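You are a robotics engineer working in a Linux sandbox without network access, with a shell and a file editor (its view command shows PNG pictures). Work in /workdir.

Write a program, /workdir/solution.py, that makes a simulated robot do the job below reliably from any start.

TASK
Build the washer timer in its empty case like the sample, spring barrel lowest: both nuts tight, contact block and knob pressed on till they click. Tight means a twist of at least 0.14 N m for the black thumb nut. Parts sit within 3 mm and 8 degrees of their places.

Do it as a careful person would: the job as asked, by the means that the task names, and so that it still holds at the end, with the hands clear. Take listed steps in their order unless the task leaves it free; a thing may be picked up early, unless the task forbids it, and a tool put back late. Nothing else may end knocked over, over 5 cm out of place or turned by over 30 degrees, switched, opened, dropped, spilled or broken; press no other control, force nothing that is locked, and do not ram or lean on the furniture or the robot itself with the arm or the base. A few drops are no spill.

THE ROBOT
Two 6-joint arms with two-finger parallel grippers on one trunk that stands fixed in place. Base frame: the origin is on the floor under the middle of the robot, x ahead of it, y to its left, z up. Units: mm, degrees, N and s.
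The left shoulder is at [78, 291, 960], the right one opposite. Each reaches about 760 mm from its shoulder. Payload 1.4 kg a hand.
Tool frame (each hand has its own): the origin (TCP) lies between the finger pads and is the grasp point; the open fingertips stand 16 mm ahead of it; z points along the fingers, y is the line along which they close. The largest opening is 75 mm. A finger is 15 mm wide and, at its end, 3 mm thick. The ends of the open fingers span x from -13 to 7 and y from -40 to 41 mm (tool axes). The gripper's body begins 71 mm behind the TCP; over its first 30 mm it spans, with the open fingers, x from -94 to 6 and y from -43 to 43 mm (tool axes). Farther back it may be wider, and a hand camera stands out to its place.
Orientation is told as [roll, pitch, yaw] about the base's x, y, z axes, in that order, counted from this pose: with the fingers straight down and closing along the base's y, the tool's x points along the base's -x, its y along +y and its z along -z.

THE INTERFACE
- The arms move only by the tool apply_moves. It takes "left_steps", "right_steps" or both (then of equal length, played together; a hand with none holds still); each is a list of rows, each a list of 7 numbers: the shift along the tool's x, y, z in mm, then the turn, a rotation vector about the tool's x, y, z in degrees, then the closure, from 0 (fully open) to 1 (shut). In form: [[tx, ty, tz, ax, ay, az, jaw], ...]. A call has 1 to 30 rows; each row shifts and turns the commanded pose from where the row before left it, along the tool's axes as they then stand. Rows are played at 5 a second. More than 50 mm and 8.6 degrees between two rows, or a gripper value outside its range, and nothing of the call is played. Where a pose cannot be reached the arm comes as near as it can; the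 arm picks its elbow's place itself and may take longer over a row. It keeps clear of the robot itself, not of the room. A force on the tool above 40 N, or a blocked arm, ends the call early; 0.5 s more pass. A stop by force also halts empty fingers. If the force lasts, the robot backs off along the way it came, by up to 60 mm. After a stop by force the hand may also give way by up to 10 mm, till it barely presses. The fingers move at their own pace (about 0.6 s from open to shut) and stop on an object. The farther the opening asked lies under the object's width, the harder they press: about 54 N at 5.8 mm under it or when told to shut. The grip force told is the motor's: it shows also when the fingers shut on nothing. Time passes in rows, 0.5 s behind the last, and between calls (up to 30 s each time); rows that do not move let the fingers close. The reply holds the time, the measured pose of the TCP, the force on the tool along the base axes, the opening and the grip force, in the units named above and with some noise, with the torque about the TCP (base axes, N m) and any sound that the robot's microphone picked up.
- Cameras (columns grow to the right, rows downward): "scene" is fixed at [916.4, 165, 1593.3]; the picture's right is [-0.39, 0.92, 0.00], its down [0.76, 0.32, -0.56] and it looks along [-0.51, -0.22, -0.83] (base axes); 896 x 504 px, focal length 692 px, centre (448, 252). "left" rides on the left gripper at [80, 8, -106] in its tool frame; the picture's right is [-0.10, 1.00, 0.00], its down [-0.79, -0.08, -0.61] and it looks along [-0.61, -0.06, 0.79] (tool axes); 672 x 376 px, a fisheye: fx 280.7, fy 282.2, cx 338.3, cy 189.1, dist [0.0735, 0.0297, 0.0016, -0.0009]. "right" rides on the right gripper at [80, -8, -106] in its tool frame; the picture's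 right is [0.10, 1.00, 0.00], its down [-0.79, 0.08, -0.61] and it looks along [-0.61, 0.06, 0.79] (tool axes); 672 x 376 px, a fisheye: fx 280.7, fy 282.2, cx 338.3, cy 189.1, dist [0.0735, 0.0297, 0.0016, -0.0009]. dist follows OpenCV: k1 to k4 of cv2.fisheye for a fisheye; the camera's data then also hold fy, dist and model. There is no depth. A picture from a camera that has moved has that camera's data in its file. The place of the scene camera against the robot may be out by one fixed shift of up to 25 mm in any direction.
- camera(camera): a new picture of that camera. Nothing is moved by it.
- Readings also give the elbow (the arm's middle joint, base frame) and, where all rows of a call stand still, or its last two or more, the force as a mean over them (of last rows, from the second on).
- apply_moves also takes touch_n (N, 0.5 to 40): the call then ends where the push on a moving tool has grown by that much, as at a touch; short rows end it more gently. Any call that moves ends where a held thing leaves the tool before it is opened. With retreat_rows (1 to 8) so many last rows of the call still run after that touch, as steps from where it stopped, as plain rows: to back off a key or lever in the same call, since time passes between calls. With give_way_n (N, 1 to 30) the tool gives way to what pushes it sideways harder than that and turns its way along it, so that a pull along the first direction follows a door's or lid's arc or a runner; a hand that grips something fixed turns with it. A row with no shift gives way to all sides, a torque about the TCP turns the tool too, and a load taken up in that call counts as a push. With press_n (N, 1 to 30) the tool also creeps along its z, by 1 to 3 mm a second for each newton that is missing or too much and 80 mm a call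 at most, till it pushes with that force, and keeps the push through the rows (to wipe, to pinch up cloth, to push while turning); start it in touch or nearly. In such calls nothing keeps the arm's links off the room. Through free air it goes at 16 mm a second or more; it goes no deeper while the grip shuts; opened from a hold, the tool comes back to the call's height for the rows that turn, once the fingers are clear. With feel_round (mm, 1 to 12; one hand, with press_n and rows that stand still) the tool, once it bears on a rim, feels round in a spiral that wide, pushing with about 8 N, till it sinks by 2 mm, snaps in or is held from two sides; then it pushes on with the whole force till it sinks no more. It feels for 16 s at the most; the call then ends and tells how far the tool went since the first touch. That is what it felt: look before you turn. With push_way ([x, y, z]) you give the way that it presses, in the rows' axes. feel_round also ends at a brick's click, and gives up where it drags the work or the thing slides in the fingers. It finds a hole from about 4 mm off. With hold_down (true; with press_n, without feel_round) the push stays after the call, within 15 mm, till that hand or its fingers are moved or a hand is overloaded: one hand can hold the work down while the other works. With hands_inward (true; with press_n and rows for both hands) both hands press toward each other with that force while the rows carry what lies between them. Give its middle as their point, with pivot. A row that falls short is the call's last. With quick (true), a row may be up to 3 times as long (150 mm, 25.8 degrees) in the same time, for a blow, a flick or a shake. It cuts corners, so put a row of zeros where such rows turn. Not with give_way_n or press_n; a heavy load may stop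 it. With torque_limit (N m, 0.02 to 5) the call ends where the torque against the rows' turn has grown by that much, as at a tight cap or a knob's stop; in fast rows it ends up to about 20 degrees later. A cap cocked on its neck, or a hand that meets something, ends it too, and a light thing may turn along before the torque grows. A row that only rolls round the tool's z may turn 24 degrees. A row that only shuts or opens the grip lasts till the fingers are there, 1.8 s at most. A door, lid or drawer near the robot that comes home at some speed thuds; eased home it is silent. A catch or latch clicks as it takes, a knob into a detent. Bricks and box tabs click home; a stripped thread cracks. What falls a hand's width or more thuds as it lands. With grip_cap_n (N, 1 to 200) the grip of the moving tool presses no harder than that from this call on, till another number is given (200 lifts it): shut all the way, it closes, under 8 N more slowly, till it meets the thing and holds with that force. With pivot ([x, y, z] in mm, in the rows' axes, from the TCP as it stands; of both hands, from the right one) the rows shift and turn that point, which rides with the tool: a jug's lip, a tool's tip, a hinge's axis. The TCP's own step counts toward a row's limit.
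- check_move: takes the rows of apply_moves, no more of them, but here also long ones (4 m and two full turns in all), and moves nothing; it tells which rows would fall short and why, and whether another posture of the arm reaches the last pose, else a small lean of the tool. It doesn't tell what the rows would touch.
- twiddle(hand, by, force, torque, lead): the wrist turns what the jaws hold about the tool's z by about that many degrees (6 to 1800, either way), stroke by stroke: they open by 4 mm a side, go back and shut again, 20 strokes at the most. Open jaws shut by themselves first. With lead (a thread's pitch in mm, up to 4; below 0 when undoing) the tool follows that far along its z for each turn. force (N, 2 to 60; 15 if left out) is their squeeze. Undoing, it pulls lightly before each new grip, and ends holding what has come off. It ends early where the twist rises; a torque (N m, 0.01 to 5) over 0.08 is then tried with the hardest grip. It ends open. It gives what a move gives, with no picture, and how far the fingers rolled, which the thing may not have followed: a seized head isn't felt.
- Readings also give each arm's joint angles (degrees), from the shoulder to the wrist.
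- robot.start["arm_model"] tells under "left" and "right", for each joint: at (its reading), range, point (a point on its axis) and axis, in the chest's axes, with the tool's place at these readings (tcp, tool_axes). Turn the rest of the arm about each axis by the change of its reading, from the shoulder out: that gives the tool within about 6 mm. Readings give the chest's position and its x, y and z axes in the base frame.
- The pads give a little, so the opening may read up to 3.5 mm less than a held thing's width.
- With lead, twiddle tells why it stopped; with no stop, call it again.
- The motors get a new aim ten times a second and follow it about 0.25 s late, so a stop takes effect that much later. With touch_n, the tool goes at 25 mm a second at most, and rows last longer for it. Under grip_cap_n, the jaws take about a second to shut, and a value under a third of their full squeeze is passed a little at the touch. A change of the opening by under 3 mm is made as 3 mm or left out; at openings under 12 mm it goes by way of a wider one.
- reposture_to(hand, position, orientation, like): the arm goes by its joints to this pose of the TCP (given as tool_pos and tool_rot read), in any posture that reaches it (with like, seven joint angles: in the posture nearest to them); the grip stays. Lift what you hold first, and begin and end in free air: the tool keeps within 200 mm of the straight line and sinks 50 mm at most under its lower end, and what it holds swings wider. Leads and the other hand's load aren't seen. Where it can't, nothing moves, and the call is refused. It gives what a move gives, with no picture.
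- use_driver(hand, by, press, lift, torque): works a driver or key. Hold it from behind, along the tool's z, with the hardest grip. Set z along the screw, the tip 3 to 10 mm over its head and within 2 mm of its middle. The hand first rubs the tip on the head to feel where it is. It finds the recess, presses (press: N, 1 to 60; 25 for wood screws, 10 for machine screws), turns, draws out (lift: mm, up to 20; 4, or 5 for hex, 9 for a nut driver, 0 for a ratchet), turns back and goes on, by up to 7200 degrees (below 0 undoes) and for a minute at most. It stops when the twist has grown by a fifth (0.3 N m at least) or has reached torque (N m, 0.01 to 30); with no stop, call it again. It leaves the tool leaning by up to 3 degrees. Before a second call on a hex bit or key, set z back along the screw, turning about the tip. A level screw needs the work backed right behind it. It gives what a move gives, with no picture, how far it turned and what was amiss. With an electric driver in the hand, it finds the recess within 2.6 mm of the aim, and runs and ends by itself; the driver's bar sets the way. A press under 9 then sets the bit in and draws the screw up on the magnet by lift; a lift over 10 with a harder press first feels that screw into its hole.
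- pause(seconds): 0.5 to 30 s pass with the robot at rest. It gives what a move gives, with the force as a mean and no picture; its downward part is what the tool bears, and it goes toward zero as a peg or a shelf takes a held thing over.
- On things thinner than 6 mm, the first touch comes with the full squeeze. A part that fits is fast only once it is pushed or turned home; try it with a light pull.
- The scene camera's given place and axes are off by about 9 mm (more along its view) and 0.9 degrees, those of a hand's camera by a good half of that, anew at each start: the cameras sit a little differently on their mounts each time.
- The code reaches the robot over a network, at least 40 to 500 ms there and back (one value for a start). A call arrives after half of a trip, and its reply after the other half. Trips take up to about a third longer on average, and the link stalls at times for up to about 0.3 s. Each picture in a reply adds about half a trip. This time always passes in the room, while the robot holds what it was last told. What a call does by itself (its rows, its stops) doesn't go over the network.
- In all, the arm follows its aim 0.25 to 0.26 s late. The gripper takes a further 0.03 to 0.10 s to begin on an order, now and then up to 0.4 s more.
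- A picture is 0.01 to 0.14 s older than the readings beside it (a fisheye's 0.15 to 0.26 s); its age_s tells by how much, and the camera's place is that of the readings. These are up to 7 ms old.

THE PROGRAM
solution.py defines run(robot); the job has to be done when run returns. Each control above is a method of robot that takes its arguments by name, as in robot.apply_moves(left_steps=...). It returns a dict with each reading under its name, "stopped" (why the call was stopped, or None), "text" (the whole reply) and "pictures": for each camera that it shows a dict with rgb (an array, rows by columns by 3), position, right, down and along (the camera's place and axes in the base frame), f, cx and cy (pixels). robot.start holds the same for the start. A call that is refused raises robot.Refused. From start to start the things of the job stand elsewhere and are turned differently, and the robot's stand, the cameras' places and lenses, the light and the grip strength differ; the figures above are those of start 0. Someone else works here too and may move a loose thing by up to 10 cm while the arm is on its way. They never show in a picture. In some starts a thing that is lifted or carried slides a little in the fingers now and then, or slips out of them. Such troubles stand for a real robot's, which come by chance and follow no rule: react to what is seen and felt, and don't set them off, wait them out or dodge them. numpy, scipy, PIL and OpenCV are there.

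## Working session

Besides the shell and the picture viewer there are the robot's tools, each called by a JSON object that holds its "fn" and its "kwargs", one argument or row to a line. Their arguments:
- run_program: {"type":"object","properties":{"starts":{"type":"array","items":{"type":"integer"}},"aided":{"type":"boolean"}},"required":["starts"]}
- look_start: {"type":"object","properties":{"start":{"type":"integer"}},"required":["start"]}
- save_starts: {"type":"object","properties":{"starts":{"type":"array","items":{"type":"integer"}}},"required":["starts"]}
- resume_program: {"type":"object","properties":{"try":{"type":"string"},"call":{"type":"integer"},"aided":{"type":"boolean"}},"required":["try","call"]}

Start 0 reads:
time_s: 0.0
left_tool_pos: [294.3, 153.0, 980.5]
left_tool_rot: [-0.8, 0.3, -0.7]
left_force: [0.4, 0.5, 0.2]
left_wrist_torque: [-0.01, 0.02, 0.02]
left_width: 75.0
left_grasp_force: 0.0
left_joint angles: [27.5, 9.3, 0.0, 94.5, 76.2, 89.2, 26.7]
left_elbow: [115.0, 271.1, 1221.2]
right_tool_pos: [297.2, -148.4, 980.5]
right_tool_rot: [0.7, 0.1, 0.8]
right_force: [0.3, -0.5, -0.1]
right_wrist_torque: [-0.01, -0.02, 0.01]
right_width: 75.0
right_grasp_force: 0.2
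right_joint angles: [28.1, 10.1, 0.0, 93.5, 76.1, 89.3, 27.3]
right_elbow: [119.1, -269.0, 1220.1]
chest position: [0.2, -0.1, 960.0]
chest axes: [[1.0, 0.0004, 0.0], [-0.0004, 1.0, 0.0], [0.0, 0.0, 1.0]]
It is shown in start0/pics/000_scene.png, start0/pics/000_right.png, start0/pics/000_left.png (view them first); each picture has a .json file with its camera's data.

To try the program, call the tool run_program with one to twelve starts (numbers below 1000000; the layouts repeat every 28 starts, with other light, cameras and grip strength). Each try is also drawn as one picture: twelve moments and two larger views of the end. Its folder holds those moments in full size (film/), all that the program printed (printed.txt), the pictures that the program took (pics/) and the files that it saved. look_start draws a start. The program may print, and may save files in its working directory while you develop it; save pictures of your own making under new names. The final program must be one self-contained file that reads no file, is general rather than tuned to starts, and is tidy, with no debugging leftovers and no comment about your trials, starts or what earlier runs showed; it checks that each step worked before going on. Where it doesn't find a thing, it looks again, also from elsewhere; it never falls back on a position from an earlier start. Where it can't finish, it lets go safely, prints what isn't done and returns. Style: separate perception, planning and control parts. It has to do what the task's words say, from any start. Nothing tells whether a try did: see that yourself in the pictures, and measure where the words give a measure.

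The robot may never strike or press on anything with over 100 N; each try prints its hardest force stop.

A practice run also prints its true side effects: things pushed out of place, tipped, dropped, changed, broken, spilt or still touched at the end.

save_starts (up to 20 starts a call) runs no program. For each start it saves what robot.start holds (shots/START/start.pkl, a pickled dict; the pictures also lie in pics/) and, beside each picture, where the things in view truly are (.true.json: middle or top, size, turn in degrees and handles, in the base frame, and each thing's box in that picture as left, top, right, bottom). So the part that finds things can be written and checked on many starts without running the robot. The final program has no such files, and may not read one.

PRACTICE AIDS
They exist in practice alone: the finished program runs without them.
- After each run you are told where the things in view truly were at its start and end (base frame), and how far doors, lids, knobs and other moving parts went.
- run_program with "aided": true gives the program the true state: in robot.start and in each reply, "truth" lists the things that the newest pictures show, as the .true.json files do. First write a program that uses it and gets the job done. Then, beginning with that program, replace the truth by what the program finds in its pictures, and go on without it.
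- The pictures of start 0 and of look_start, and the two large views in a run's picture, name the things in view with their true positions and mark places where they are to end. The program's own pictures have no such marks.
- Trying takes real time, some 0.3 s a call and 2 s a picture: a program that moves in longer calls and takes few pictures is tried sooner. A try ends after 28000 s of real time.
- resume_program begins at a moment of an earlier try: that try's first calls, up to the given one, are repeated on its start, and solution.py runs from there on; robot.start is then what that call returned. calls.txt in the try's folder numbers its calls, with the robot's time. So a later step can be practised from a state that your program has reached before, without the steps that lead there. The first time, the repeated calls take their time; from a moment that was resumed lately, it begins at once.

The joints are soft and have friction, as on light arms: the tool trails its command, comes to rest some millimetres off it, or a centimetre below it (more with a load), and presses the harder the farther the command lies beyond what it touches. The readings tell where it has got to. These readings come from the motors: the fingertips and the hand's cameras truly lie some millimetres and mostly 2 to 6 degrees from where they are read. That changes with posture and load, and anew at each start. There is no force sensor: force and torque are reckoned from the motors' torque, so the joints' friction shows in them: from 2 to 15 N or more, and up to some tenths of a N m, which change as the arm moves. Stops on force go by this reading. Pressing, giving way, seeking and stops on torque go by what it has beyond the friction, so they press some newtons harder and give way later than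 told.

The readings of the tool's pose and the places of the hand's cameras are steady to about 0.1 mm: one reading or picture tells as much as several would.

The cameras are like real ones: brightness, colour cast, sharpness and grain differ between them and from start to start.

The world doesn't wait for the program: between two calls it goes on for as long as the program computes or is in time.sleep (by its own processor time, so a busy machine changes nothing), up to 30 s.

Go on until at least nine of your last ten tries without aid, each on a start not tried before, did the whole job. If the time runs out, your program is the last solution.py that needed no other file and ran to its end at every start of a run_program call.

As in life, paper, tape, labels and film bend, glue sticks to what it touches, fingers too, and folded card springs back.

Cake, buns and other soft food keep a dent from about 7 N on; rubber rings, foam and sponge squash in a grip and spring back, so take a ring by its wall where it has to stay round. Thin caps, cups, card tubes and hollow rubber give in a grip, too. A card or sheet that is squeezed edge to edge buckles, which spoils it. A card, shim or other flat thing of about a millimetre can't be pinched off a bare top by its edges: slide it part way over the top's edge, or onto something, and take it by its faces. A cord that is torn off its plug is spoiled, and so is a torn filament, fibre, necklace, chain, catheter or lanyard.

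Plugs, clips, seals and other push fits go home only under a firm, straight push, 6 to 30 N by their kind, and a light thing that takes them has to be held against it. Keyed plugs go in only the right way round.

```bash
cd /workdir; ls -laR . | head -60; cat start0/pics/*.json; nproc; free -g; python3 -c "import numpy, scipy, cv2, PIL; print(numpy.__version__, scipy.__version__, cv2.__version__, PIL.__version__)"; python3 --version
```

```text
.:
total 16
drwxr-xr-x  4 agent agent 4096 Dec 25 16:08 .
drwxr-xr-x 22 root  root  4096 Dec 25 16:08 ..
drwxr-xr-x  2 agent agent 4096 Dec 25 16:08 pics
drwxr-xr-x  3 agent agent 4096 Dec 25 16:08 start0

./pics:
total 8
drwxr-xr-x 2 agent agent 4096 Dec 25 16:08 .
drwxr-xr-x 4 agent agent 4096 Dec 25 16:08 ..

./start0:
total 12
drwxr-xr-x 3 agent agent 4096 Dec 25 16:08 .
drwxr-xr-x 4 agent agent 4096 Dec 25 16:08 ..
drwxr-xr-x 2 agent agent 4096 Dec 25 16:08 pics

./start0/pics:
total 1620
drwxr-xr-x 2 agent agent   4096 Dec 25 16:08 .
drwxr-xr-x 3 agent agent   4096 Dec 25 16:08 ..
-rw-r--r-- 1 agent agent    274 Jan  1  1970 000_left.json
-rw-r--r-- 1 agent agent 442214 Jan  1  1970 000_left.png
-rw-r--r-- 1 agent agent    271 Jan  1  1970 000_right.json
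-rw-r--r-- 1 agent agent 375226 Jan  1  1970 000_right.png
-rw-r--r-- 1 agent agent    194 Jan  1  1970 000_scene.json
-rw-r--r-- 1 agent agent 815702 Jan  1  1970 000_scene.png
{"position": [215.9, 163.2, 1086.7], "right": [0.1099, 0.9938, -0.0136], "down": [0.7898, -0.0791, 0.6082], "along": [0.6034, -0.0777, -0.7936], "f": 280.7, "cx": 338.3, "cy": 189.1, "fy": 282.2, "dist": [0.0735, 0.0297, 0.0016, -0.0009], "model": "fisheye", "age_s": 0.231}{"position": [217.9, -159.4, 1087.1], "right": [-0.1127, 0.9935, 0.013], "down": [0.7869, 0.0812, 0.6117], "along": [0.6067, 0.0791, -0.791], "f": 280.7, "cx": 338.3, "cy": 189.1, "fy": 282.2, "dist": [0.0735, 0.0297, 0.0016, -0.0009], "model": "fisheye", "age_s": 0.173}{"position": [916.4, 165.0, 1593.3], "right": [-0.3905, 0.9206, 0.0], "down": [0.7639, 0.324, -0.558], "along": [-0.5137, -0.2179, -0.8298], "f": 692.4, "cx": 448.0, "cy": 252.0, "age_s": 0.107}2
               total        used        free      shared  buff/cache   available
Mem:               3           0           3           0           0           3
Swap:              0           0           0
2.3.5 1.16.1 4.12.0 12.3.0
Python 3.13.15
```

View /workdir/start0/pics/000_scene.png

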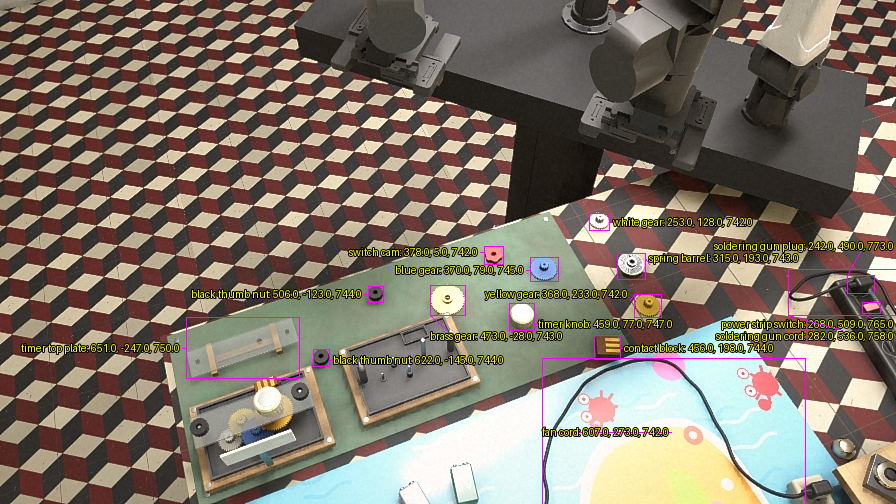

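View /workdir/start0/pics/000_right.png

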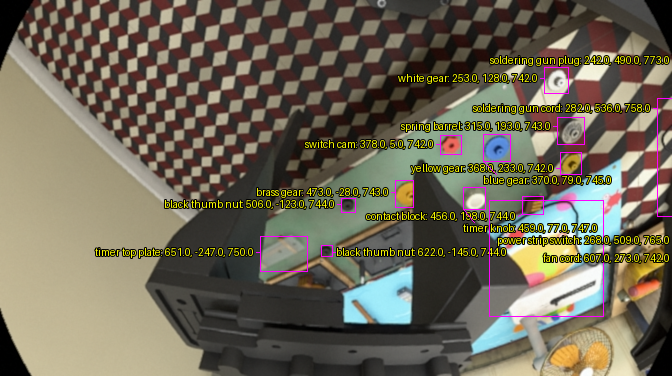

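View /workdir/start0/pics/000_left.png

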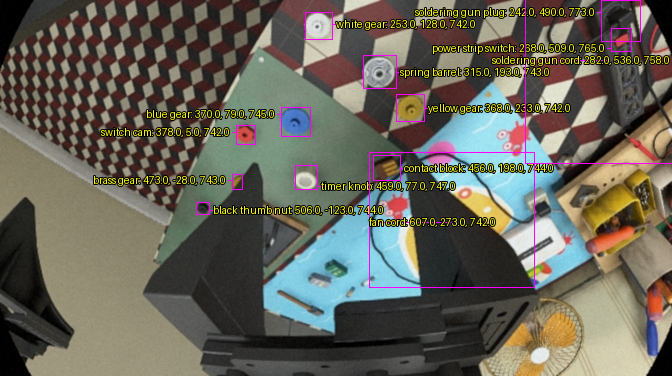

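{"fn": "save_starts", "kwargs": {
  "starts": [0,1,2,3,4,5,6,7,8,9,10,11,12,13,14,15,16,17,18,19]
}}

```text
shots/0: start.pkl, pics/000_scene.true.json, pics/000_right.true.json, pics/000_left.true.json
shots/1: start.pkl, pics/000_scene.true.json, pics/000_right.true.json, pics/000_left.true.json
shots/2: start.pkl, pics/000_scene.true.json, pics/000_right.true.json, pics/000_left.true.json
shots/3: start.pkl, pics/000_scene.true.json, pics/000_right.true.json, pics/000_left.true.json
shots/4: start.pkl, pics/000_scene.true.json, pics/000_right.true.json, pics/000_left.true.json
shots/5: start.pkl, pics/000_scene.true.json, pics/000_right.true.json, pics/000_left.true.json
shots/6: start.pkl, pics/000_scene.true.json, pics/000_right.true.json, pics/000_left.true.json
shots/7: start.pkl, pics/000_scene.true.json, pics/000_right.true.json, pics/000_left.true.json
shots/8: start.pkl, pics/000_scene.true.json, pics/000_right.true.json, pics/000_left.true.json
shots/9: start.pkl, pics/000_scene.true.json, pics/000_right.true.json, pics/000_left.true.json
shots/10: start.pkl, pics/000_scene.true.json, pics/000_right.true.json, pics/000_left.true.json
shots/11: start.pkl, pics/000_scene.true.json, pics/000_right.true.json, pics/000_left.true.json
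shots/12: start.pkl, pics/000_scene.true.json, pics/000_right.true.json, pics/000_left.true.json
shots/13: start.pkl, pics/000_scene.true.json, pics/000_right.true.json, pics/000_left.true.json
shots/14: start.pkl, pics/000_scene.true.json, pics/000_right.true.json, pics/000_left.true.json
shots/15: start.pkl, pics/000_scene.true.json, pics/000_right.true.json, pics/000_left.true.json
shots/16: start.pkl, pics/000_scene.true.json, pics/000_right.true.json, pics/000_left.true.json
shots/17: start.pkl, pics/000_scene.true.json, pics/000_right.true.json, pics/000_left.true.json
shots/18: start.pkl, pics/000_scene.true.json, pics/000_right.true.json, pics/000_left.true.json
shots/19: start.pkl, pics/000_scene.true.json, pics/000_right.true.json, pics/000_left.true.json
```

{"fn": "save_starts", "kwargs": {
  "starts": [20,21,22,23,24,25,26,27]
}}

```text
shots/20: start.pkl, pics/000_scene.true.json, pics/000_right.true.json, pics/000_left.true.json
shots/21: start.pkl, pics/000_scene.true.json, pics/000_right.true.json, pics/000_left.true.json
shots/22: start.pkl, pics/000_scene.true.json, pics/000_right.true.json, pics/000_left.true.json
shots/23: start.pkl, pics/000_scene.true.json, pics/000_right.true.json, pics/000_left.true.json
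shots/24: start.pkl, pics/000_scene.true.json, pics/000_right.true.json, pics/000_left.true.json
shots/25: start.pkl, pics/000_scene.true.json, pics/000_right.true.json, pics/000_left.true.json
shots/26: start.pkl, pics/000_scene.true.json, pics/000_right.true.json, pics/000_left.true.json
shots/27: start.pkl, pics/000_scene.true.json, pics/000_right.true.json, pics/000_left.true.json
```

```bash
cd /workdir; ls shots/0 shots/0/pics; cat shots/0/pics/000_scene.true.json; echo; python3 -c "
import pickle
s=pickle.load(open('shots/0/start.pkl','rb'))
for k,v in s.items():
    if k=='pictures':
        for c,p in v.items(): print(c,{a:(b if a!='rgb' else b.shape) for a,b in p.items()})
    else: print(k,':',v)
"
```

```text
shots/0:
pics
start.pkl

shots/0/pics:
000_left.json
000_left.png
000_left.true.json
000_right.json
000_right.png
000_right.true.json
000_scene.json
000_scene.png
000_scene.true.json
{"time_s": 0.0, "things": [{"name": "spring barrel", "centre": [315.0, 193.0, 743.0], "size": [38.0, 38.0, 17.0], "yaw": 23.0, "tilt": 0, "foot_top_z": [735.0, 752.0], "box": [617, 253, 645, 279]}, {"name": "white gear", "centre": [253.0, 128.0, 742.0], "size": [28.0, 28.0, 14.0], "yaw": 133.0, "tilt": 0, "foot_top_z": [735.0, 749.0], "box": [589, 213, 609, 230]}, {"name": "yellow gear", "centre": [368.0, 233.0, 742.0], "size": [34.0, 34.0, 14.0], "yaw": -129.0, "tilt": 0, "foot_top_z": [735.0, 749.0], "box": [634, 294, 661, 317]}, {"name": "blue gear", "centre": [370.0, 79.0, 745.0], "size": [38.0, 38.0, 14.0], "yaw": 65.0, "tilt": 0, "foot_top_z": [738.0, 752.0], "box": [530, 257, 558, 281]}, {"name": "brass gear", "centre": [473.0, -28.0, 743.0], "size": [46.0, 46.0, 10.0], "yaw": -104.0, "tilt": 0, "foot_top_z": [738.0, 748.0], "box": [430, 285, 465, 315]}, {"name": "switch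 cam", "centre": [378.0, 5.0, 742.0], "size": [25.0, 25.0, 8.0], "yaw": 67.0, "tilt": 0, "foot_top_z": [738.0, 746.0], "box": [484, 246, 503, 264]}, {"name": "timer top plate", "centre": [651.0, -247.0, 750.0], "size": [142.0, 40.0, 4.0], "yaw": -45.0, "tilt": 0, "foot_top_z": [748.0, 752.0], "box": [186, 317, 299, 378]}, {"name": "contact block", "centre": [456.0, 198.0, 744.0], "size": [28.0, 12.0, 30.0], "yaw": -159.0, "tilt": 90, "foot_top_z": [738.0, 750.0], "box": [594, 335, 620, 359]}, {"name": "black thumb nut", "centre": [506.0, -123.0, 744.0], "size": [20.0, 20.0, 12.0], "yaw": 152.0, "tilt": 0, "foot_top_z": [738.0, 750.0], "box": [368, 286, 383, 302]}, {"name": "black thumb nut", "centre": [622.0, -145.0, 744.0], "size": [20.0, 20.0, 12.0], "yaw": 106.0, "tilt": 0, "foot_top_z": [738.0, 750.0], "box": [313, 349, 329, 366]}, {"name": "timer knob", "centre": [459.0, 77.0, 747.0], "size": [32.0, 32.0, 19.0], "yaw": -59.0, "tilt": 0, "foot_top_z": [738.0, 757.0], "box": [509, 303, 534, 330]}, {"name": "soldering gun plug", "centre": [242.0, 490.0, 773.0], "size": [24.0, 16.0, 22.0], "yaw": -54.0, "tilt": 0, "foot_top_z": [762.0, 784.0], "box": [847, 275, 874, 293]}, {"name": "fan cord", "centre": [607.0, 273.0, 742.0], "corners": [[815.0, 351.0, 746.0], [561.0, 455.0, 773.0], [449.0, 255.0, 738.0], [705.0, 199.0, 738.0]], "top_z": 777.0, "box": [542, 358, 805, 504]}, {"name": "power strip switch", "centre": [268.0, 509.0, 765.0], "moves": "turns", "axis": [0.81, 0.59, 0.0], "pivot": [268.0, 509.0, 763.0], "now": 12.0, "shut_open": [-12.0, 12.0], "box": [862, 302, 880, 313]}, {"name": "soldering gun cord", "centre": [282.0, 536.0, 758.0], "corners": [[417.0, 670.0, 833.0], [417.0, 670.0, 833.0], [191.0, 498.0, 738.0], [279.0, 413.0, 744.0]], "top_z": 834.0, "box":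 [788, 269, 896, 315]}]}
stopped : None
text : time_s: 0.0
left_tool_pos: [294.3, 153.0, 980.5]
left_tool_rot: [-0.8, 0.3, -0.7]
left_force: [0.4, 0.5, 0.2]
left_wrist_torque: [-0.01, 0.02, 0.02]
left_width: 75.0
left_grasp_force: 0.0
left_joint angles: [27.5, 9.3, 0.0, 94.5, 76.2, 89.2, 26.7]
left_elbow: [115.0, 271.1, 1221.2]
right_tool_pos: [297.2, -148.4, 980.5]
right_tool_rot: [0.7, 0.1, 0.8]
right_force: [0.3, -0.5, -0.1]
right_wrist_torque: [-0.01, -0.02, 0.01]
right_width: 75.0
right_grasp_force: 0.2
right_joint angles: [28.1, 10.1, 0.0, 93.5, 76.1, 89.3, 27.3]
right_elbow: [119.1, -269.0, 1220.1]
chest position: [0.2, -0.1, 960.0]
chest axes: [[1.0, 0.0004, 0.0], [-0.0004, 1.0, 0.0], [0.0, 0.0, 1.0]]
time_s : 0.0
left_tool_pos : [294.3, 153.0, 980.5]
left_tool_rot : [-0.8, 0.3, -0.7]
left_force : [0.4, 0.5, 0.2]
left_wrist_torque : [-0.01, 0.02, 0.02]
left_width : 75.0
left_grasp_force : 0.0
left_joint angles : [27.5, 9.3, 0.0, 94.5, 76.2, 89.2, 26.7]
left_elbow : [115.0, 271.1, 1221.2]
right_tool_pos : [297.2, -148.4, 980.5]
right_tool_rot : [0.7, 0.1, 0.8]
right_force : [0.3, -0.5, -0.1]
right_wrist_torque : [-0.01, -0.02, 0.01]
right_width : 75.0
right_grasp_force : 0.2
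right_joint angles : [28.1, 10.1, 0.0, 93.5, 76.1, 89.3, 27.3]
right_elbow : [119.1, -269.0, 1220.1]
chest position : [0.2, -0.1, 960.0]
chest axes : [[1.0, 0.0004, 0.0], [-0.0004, 1.0, 0.0], [0.0, 0.0, 1.0]]
scene {'position': array([ 916.4,  165. , 1593.3]), 'right': array([-0.3905,  0.9206,  0.    ]), 'down': array([ 0.7639,  0.324 , -0.558 ]), 'along': array([-0.5137, -0.2179, -0.8298]), 'f': 692.4, 'cx': 448.0, 'cy': 252.0, 'age_s': 0.107, 'rgb': (504, 896, 3)}
right {'position': array([ 217.9, -159.4, 1087.1]), 'right': array([-0.1127,  0.9935,  0.013 ]), 'down': array([0.7869, 0.0812, 0.6117]), 'along': array([ 0.6067,  0.0791, -0.791 ]), 'f': 280.7, 'cx': 338.3, 'cy': 189.1, 'fy': 282.2, 'dist': array([ 0.0735,  0.0297,  0.0016, -0.0009]), 'model': 'fisheye', 'age_s': 0.173, 'rgb': (376, 672, 3)}
left {'position': array([ 215.9,  163.2, 1086.7]), 'right': array([ 0.1099,  0.9938, -0.0136]), 'down': array([ 0.7898, -0.0791,  0.6082]), 'along': array([ 0.6034, -0.0777, -0.7936]), 'f': 280.7, 'cx': 338.3, 'cy': 189.1, 'fy': 282.2, 'dist': array([ 0.0735,  0.0297,  0.0016, -0.0009]), 'model': 'fisheye', 'age_s': 0.231, 'rgb': (376, 672, 3)}
arm_model : {'left': {'at': [27.51, 9.28, 0.0, 94.48, 76.16, 89.16, 26.75], 'range': [[-148.0, 173.0], [-88.0, 118.0], [0.0, 0.0], [2.0, 175.0], [-88.0, 88.0], [2.0, 178.0], [-118.0, 118.0]], 'point': [[60.0, 300.0, -40.9], [77.7, 290.7, 0.0], [77.7, 290.7, 0.0], [115.5, 271.1, 260.5], [339.2, 154.6, 260.5], [374.4, 136.3, 186.6], [339.1, 154.1, 151.2]], 'axis': [[0.0, 0.0, -1.0], [0.4619, 0.887, 0.0], [0.0, 0.0, 0.0], [0.4619, 0.887, 0.0], [0.4619, 0.887, 0.0], [0.887, -0.4619, 0.0014], [0.0055, 0.0136, 0.9999]], 'slides': [False, False, False, False, False, False, False], 'tcp': [294.4, 152.9, 20.5], 'tool_axes': [[-0.9999, 0.0133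, 0.0053], [0.0132, 0.9998, -0.0137], [-0.0055, -0.0136, -0.9999]]}, 'right': {'at': [28.11, 10.08, 0.0, 93.5, 76.15, 89.34, 27.29], 'range': [[-148.0, 173.0], [-88.0, 118.0], [0.0, 0.0], [2.0, 175.0], [-88.0, 88.0], [2.0, 178.0], [-118.0, 118.0]], 'point': [[60.0, -300.0, -40.9], [77.6, -290.6, 0.0], [77.6, -290.6, 0.0], [118.4, -268.8, 259.9], [340.9, -149.9, 260.7], [376.1, -131.2, 186.9], [341.2, -149.4, 151.4]], 'axis': [[0.0, 0.0, 1.0], [-0.4711, 0.8821, 0.0], [0.0, 0.0, 0.0], [-0.4711, 0.8821, 0.0], [-0.4711, 0.8821, 0.0], [-0.8821, -0.4711, -0.0047], [-0.0012, 0.0123, -0.9999]], 'slides': [False, False, False, False, False, False, False], 'tcp': [297.0, -148.4, 20.5], 'tool_axes': [[-0.9999, -0.0144, 0.001], [-0.0144, 0.9998, 0.0124], [-0.0012, 0.0123, -0.9999]]}}
```

View /workdir/shots/0/pics/000_scene.png

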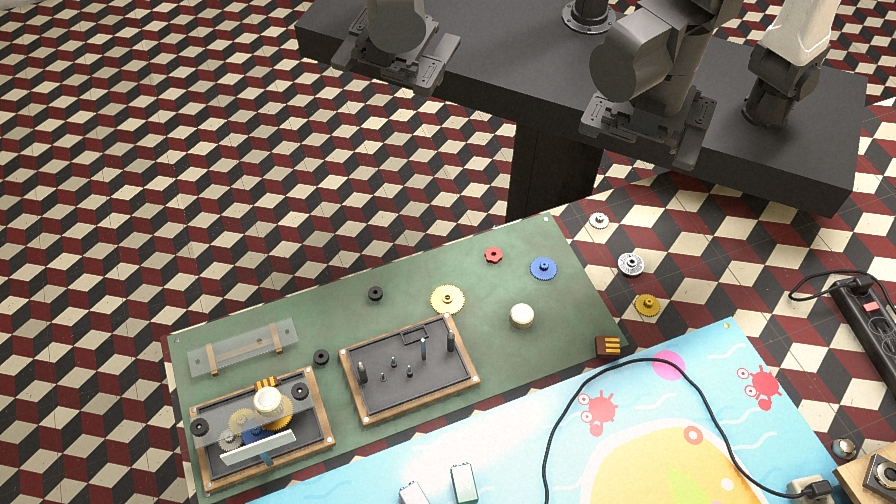

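```bash
cd /workdir; mkdir -p dev v; python3 -c "
from PIL import Image
im=Image.open('shots/0/pics/000_scene.png').crop((160,190,680,504)).resize((1820,1099),Image.LANCZOS); im.save('v/a.png')
for k in range(0,28,4):
    W=Image.new('RGB',(1792,1008))
    for i in range(4):
        W.paste(Image.open(f'shots/{k+i}/pics/000_scene.png'),((i%2)*896,(i//2)*504))
    W.save(f'v/m{k}.png')
"
python3 - <<'E'
import json
for s in range(28):
    t={}
    for c in ['scene','left','right']:
        for th in json.load(open(f'/workdir/shots/{s}/pics/000_{c}.true.json'))['things']:
            t[(th['name'],tuple(th['centre']))]=th
    print(s, '; '.join(f"{n}{[int(v) for v in c]}" for (n,c),th in t.items() if any(w in n for w in ['gear','barrel','cam','timer','contact','nut'])))
E
```

```text
0 spring barrel[315, 193, 743]; white gear[253, 128, 742]; yellow gear[368, 233, 742]; blue gear[370, 79, 745]; brass gear[473, -28, 743]; switch cam[378, 5, 742]; timer top plate[651, -247, 750]; contact block[456, 198, 744]; black thumb nut[506, -123, 744]; black thumb nut[622, -145, 744]; timer knob[459, 77, 747]
1 spring barrel[449, 131, 746]; white gear[398, 96, 745]; yellow gear[444, -8, 745]; blue gear[304, 176, 744]; brass gear[288, 257, 740]; switch cam[333, 45, 742]; timer top plate[616, -211, 750]; contact block[514, -64, 744]; black thumb nut[267, 98, 744]; black thumb nut[575, -106, 744]; timer knob[398, 173, 747]
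2 spring barrel[461, 232, 746]; white gear[322, 353, 742]; yellow gear[255, 240, 745]; blue gear[423, 182, 745]; brass gear[346, 234, 743]; switch cam[550, 29, 742]; timer top plate[616, -70, 750]; contact block[518, 75, 744]; black thumb nut[448, 89, 744]; black thumb nut[481, 18, 744]; timer knob[294, 306, 746]
3 spring barrel[515, 249, 746]; white gear[366, 320, 745]; yellow gear[262, 354, 742]; blue gear[429, 268, 745]; brass gear[328, 247, 743]; switch cam[422, 110, 742]; timer top plate[615, -72, 750]; contact block[310, 422, 741]; black thumb nut[449, 323, 744]; black thumb nut[535, 60, 744]; timer knob[402, 199, 747]
4 spring barrel[388, 239, 746]; white gear[370, 305, 744]; yellow gear[524, 6, 745]; blue gear[375, 379, 742]; brass gear[501, 222, 743]; switch cam[297, 285, 739]; timer top plate[651, -105, 750]; contact block[423, 175, 744]; black thumb nut[414, 83, 744]; black thumb nut[649, 29, 744]; timer knob[483, 98, 747]
5 spring barrel[299, 292, 743]; white gear[391, 328, 742]; yellow gear[482, 90, 745]; blue gear[541, 6, 745]; brass gear[486, 204, 743]; switch cam[664, -26, 742]; timer top plate[687, -141, 750]; contact block[387, 94, 744]; black thumb nut[429, 168, 744]; black thumb nut[364, 159, 744]; timer knob[338, 256, 744]
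6 spring barrel[530, 150, 746]; white gear[357, 283, 742]; yellow gear[442, 94, 745]; blue gear[353, 88, 745]; brass gear[476, 212, 743]; switch cam[477, 53, 742]; timer top plate[651, -176, 750]; contact block[533, -24, 744]; black thumb nut[466, -20, 744]; black thumb nut[619, 103, 744]; timer knob[344, 198, 747]
7 spring barrel[435, 161, 746]; white gear[236, 182, 744]; yellow gear[344, 130, 745]; blue gear[203, 285, 742]; brass gear[382, 203, 743]; switch cam[312, 301, 739]; timer top plate[581, -176, 750]; contact block[443, 6, 744]; black thumb nut[521, -89, 744]; black thumb nut[306, 66, 744]; timer knob[373, 56, 747]
8 spring barrel[285, 53, 743]; white gear[300, -183, 745]; yellow gear[465, -319, 745]; blue gear[354, -41, 745]; brass gear[386, -170, 743]; switch cam[375, 52, 739]; timer top plate[286, -485, 750]; contact block[273, -369, 744]; black thumb nut[238, -455, 744]; black thumb nut[398, -388, 744]; timer knob[318, -307, 747]
9 spring barrel[270, 276, 743]; white gear[334, 355, 742]; yellow gear[632, 96, 745]; blue gear[407, 53, 745]; brass gear[473, 158, 743]; switch cam[355, 276, 742]; timer top plate[613, -141, 750]; contact block[297, 115, 744]; black thumb nut[373, 227, 744]; black thumb nut[450, 219, 744]; timer knob[368, 139, 747]
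10 spring barrel[541, -182, 746]; white gear[271, 125, 742]; yellow gear[409, 137, 745]; blue gear[343, 86, 745]; brass gear[401, 15, 743]; switch cam[441, -37, 742]; timer top plate[616, -282, 750]; contact block[514, 72, 744]; black thumb nut[303, 21, 744]; black thumb nut[355, -23, 744]; timer knob[582, 5, 747]
11 spring barrel[224, 64, 746]; white gear[397, 91, 745]; yellow gear[352, 35, 745]; blue gear[301, 95, 745]; brass gear[356, 186, 743]; switch cam[202, 255, 739]; timer top plate[545, -211, 750]; contact block[243, 186, 743]; black thumb nut[357, -46, 744]; black thumb nut[259, 135, 744]; timer knob[267, 261, 744]
12 spring barrel[441, -122, 746]; white gear[315, 229, 742]; yellow gear[317, 143, 742]; blue gear[524, -206, 745]; brass gear[584, 13, 743]; switch cam[340, 29, 742]; timer top plate[616, -282, 750]; contact block[431, -49, 744]; black thumb nut[545, -282, 744]; black thumb nut[276, 72, 742]; timer knob[387, -12, 747]
13 spring barrel[291, 322, 743]; white gear[461, 29, 745]; yellow gear[298, 235, 744]; blue gear[355, 359, 742]; brass gear[440, 208, 743]; switch cam[471, 127, 742]; timer top plate[616, -141, 750]; contact block[418, 107, 744]; black thumb nut[364, 82, 744]; black thumb nut[512, -93, 744]; timer knob[497, 167, 747]
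14 spring barrel[566, -27, 746]; white gear[379, 159, 745]; yellow gear[468, 31, 745]; blue gear[361, 308, 744]; brass gear[467, 190, 743]; switch cam[384, 369, 739]; timer top plate[651, -105, 750]; contact block[448, 341, 744]; black thumb nut[347, 225, 744]; black thumb nut[692, 106, 744]; timer knob[410, 250, 747]
15 spring barrel[560, 25, 746]; white gear[534, 248, 742]; yellow gear[475, 266, 742]; blue gear[411, 115, 745]; brass gear[488, 155, 743]; switch cam[423, -28, 742]; timer top plate[386, -285, 750]; contact block[440, 25, 744]; black thumb nut[505, 53, 744]; black thumb nut[376, -132, 744]; timer knob[338, -5, 747]
16 spring barrel[538, 52, 746]; white gear[334, 171, 745]; yellow gear[537, -81, 745]; blue gear[242, 278, 742]; brass gear[381, 60, 743]; switch cam[460, -84, 742]; timer top plate[545, -211, 750]; contact block[207, 184, 741]; black thumb nut[423, -44, 744]; black thumb nut[342, -39, 744]; timer knob[296, 131, 747]
17 spring barrel[388, -156, 746]; white gear[453, 14, 745]; yellow gear[488, 306, 742]; blue gear[403, 106, 745]; brass gear[514, 66, 743]; switch cam[366, 193, 742]; timer top plate[386, -285, 750]; contact block[558, 171, 744]; black thumb nut[399, -75, 744]; black thumb nut[386, -2, 744]; timer knob[447, 251, 744]
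18 spring barrel[363, -21, 746]; white gear[227, 249, 742]; yellow gear[268, 81, 745]; blue gear[329, 163, 745]; brass gear[272, 210, 742]; switch cam[488, -105, 742]; timer top plate[545, -211, 750]; contact block[376, -106, 744]; black thumb nut[249, 24, 744]; black thumb nut[442, -54, 744]; timer knob[402, 75, 747]
19 spring barrel[433, 24, 746]; white gear[494, 260, 742]; yellow gear[496, 88, 745]; blue gear[510, 21, 745]; brass gear[551, 195, 743]; switch cam[449, -188, 742]; timer top plate[386, -285, 750]; contact block[370, -146, 744]; black thumb nut[369, -65, 744]; black thumb nut[333, 39, 744]; timer knob[371, 261, 744]
20 spring barrel[355, 169, 743]; white gear[440, -130, 745]; yellow gear[399, -59, 745]; blue gear[498, -178, 745]; brass gear[497, -40, 743]; switch cam[505, 72, 742]; timer top plate[651, -317, 750]; contact block[565, -208, 744]; black thumb nut[359, 13, 744]; black thumb nut[632, -190, 744]; timer knob[252, 130, 744]
21 spring barrel[286, -174, 746]; white gear[413, -258, 745]; yellow gear[408, -188, 745]; blue gear[346, -290, 745]; brass gear[278, -12, 740]; switch cam[192, -439, 742]; timer top plate[236, -585, 750]; contact block[228, -102, 744]; black thumb nut[352, -484, 744]; black thumb nut[415, -382, 744]; timer knob[379, -45, 744]
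22 spring barrel[541, -24, 746]; white gear[463, 210, 745]; yellow gear[431, 284, 745]; blue gear[395, 178, 745]; brass gear[246, 301, 740]; switch cam[500, 176, 742]; timer top plate[616, -140, 750]; contact block[326, 86, 744]; black thumb nut[264, 182, 744]; black thumb nut[443, 19, 744]; timer knob[337, 355, 744]
23 spring barrel[293, -107, 746]; white gear[362, -61, 745]; yellow gear[377, -157, 745]; blue gear[441, -190, 745]; brass gear[297, 76, 740]; switch cam[285, -249, 742]; timer top plate[286, -485, 750]; contact block[428, 3, 744]; black thumb nut[234, -87, 744]; black thumb nut[298, -203, 744]; timer knob[252, -37, 747]
24 spring barrel[435, 53, 743]; white gear[297, -190, 745]; yellow gear[263, -47, 745]; blue gear[390, -50, 745]; brass gear[463, -127, 743]; switch cam[356, -172, 742]; timer top plate[286, -485, 750]; contact block[361, -120, 744]; black thumb nut[400, -189, 744]; black thumb nut[272, -270, 744]; timer knob[296, 79, 744]
25 spring barrel[482, 143, 746]; white gear[358, 101, 745]; yellow gear[631, 15, 745]; blue gear[278, 328, 742]; brass gear[407, 172, 743]; switch cam[455, -37, 742]; timer top plate[581, -176, 750]; contact block[197, 287, 741]; black thumb nut[359, 281, 744]; black thumb nut[419, 34, 744]; timer knob[304, 77, 747]
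26 spring barrel[239, -242, 746]; white gear[364, -272, 745]; yellow gear[305, -249, 745]; blue gear[263, -109, 745]; brass gear[291, -14, 740]; switch cam[200, -311, 742]; timer top plate[238, -585, 750]; contact block[256, -319, 744]; black thumb nut[198, -81, 741]; black thumb nut[294, -495, 744]; timer knob[408, -193, 747]
27 spring barrel[442, 112, 746]; white gear[364, 108, 745]; yellow gear[401, 18, 745]; blue gear[402, 183, 745]; brass gear[300, 233, 740]; switch cam[495, -82, 742]; timer top plate[616, -211, 750]; contact block[314, 134, 744]; black thumb nut[350, 42, 744]; black thumb nut[533, -153, 744]; timer knob[268, 62, 747]
```

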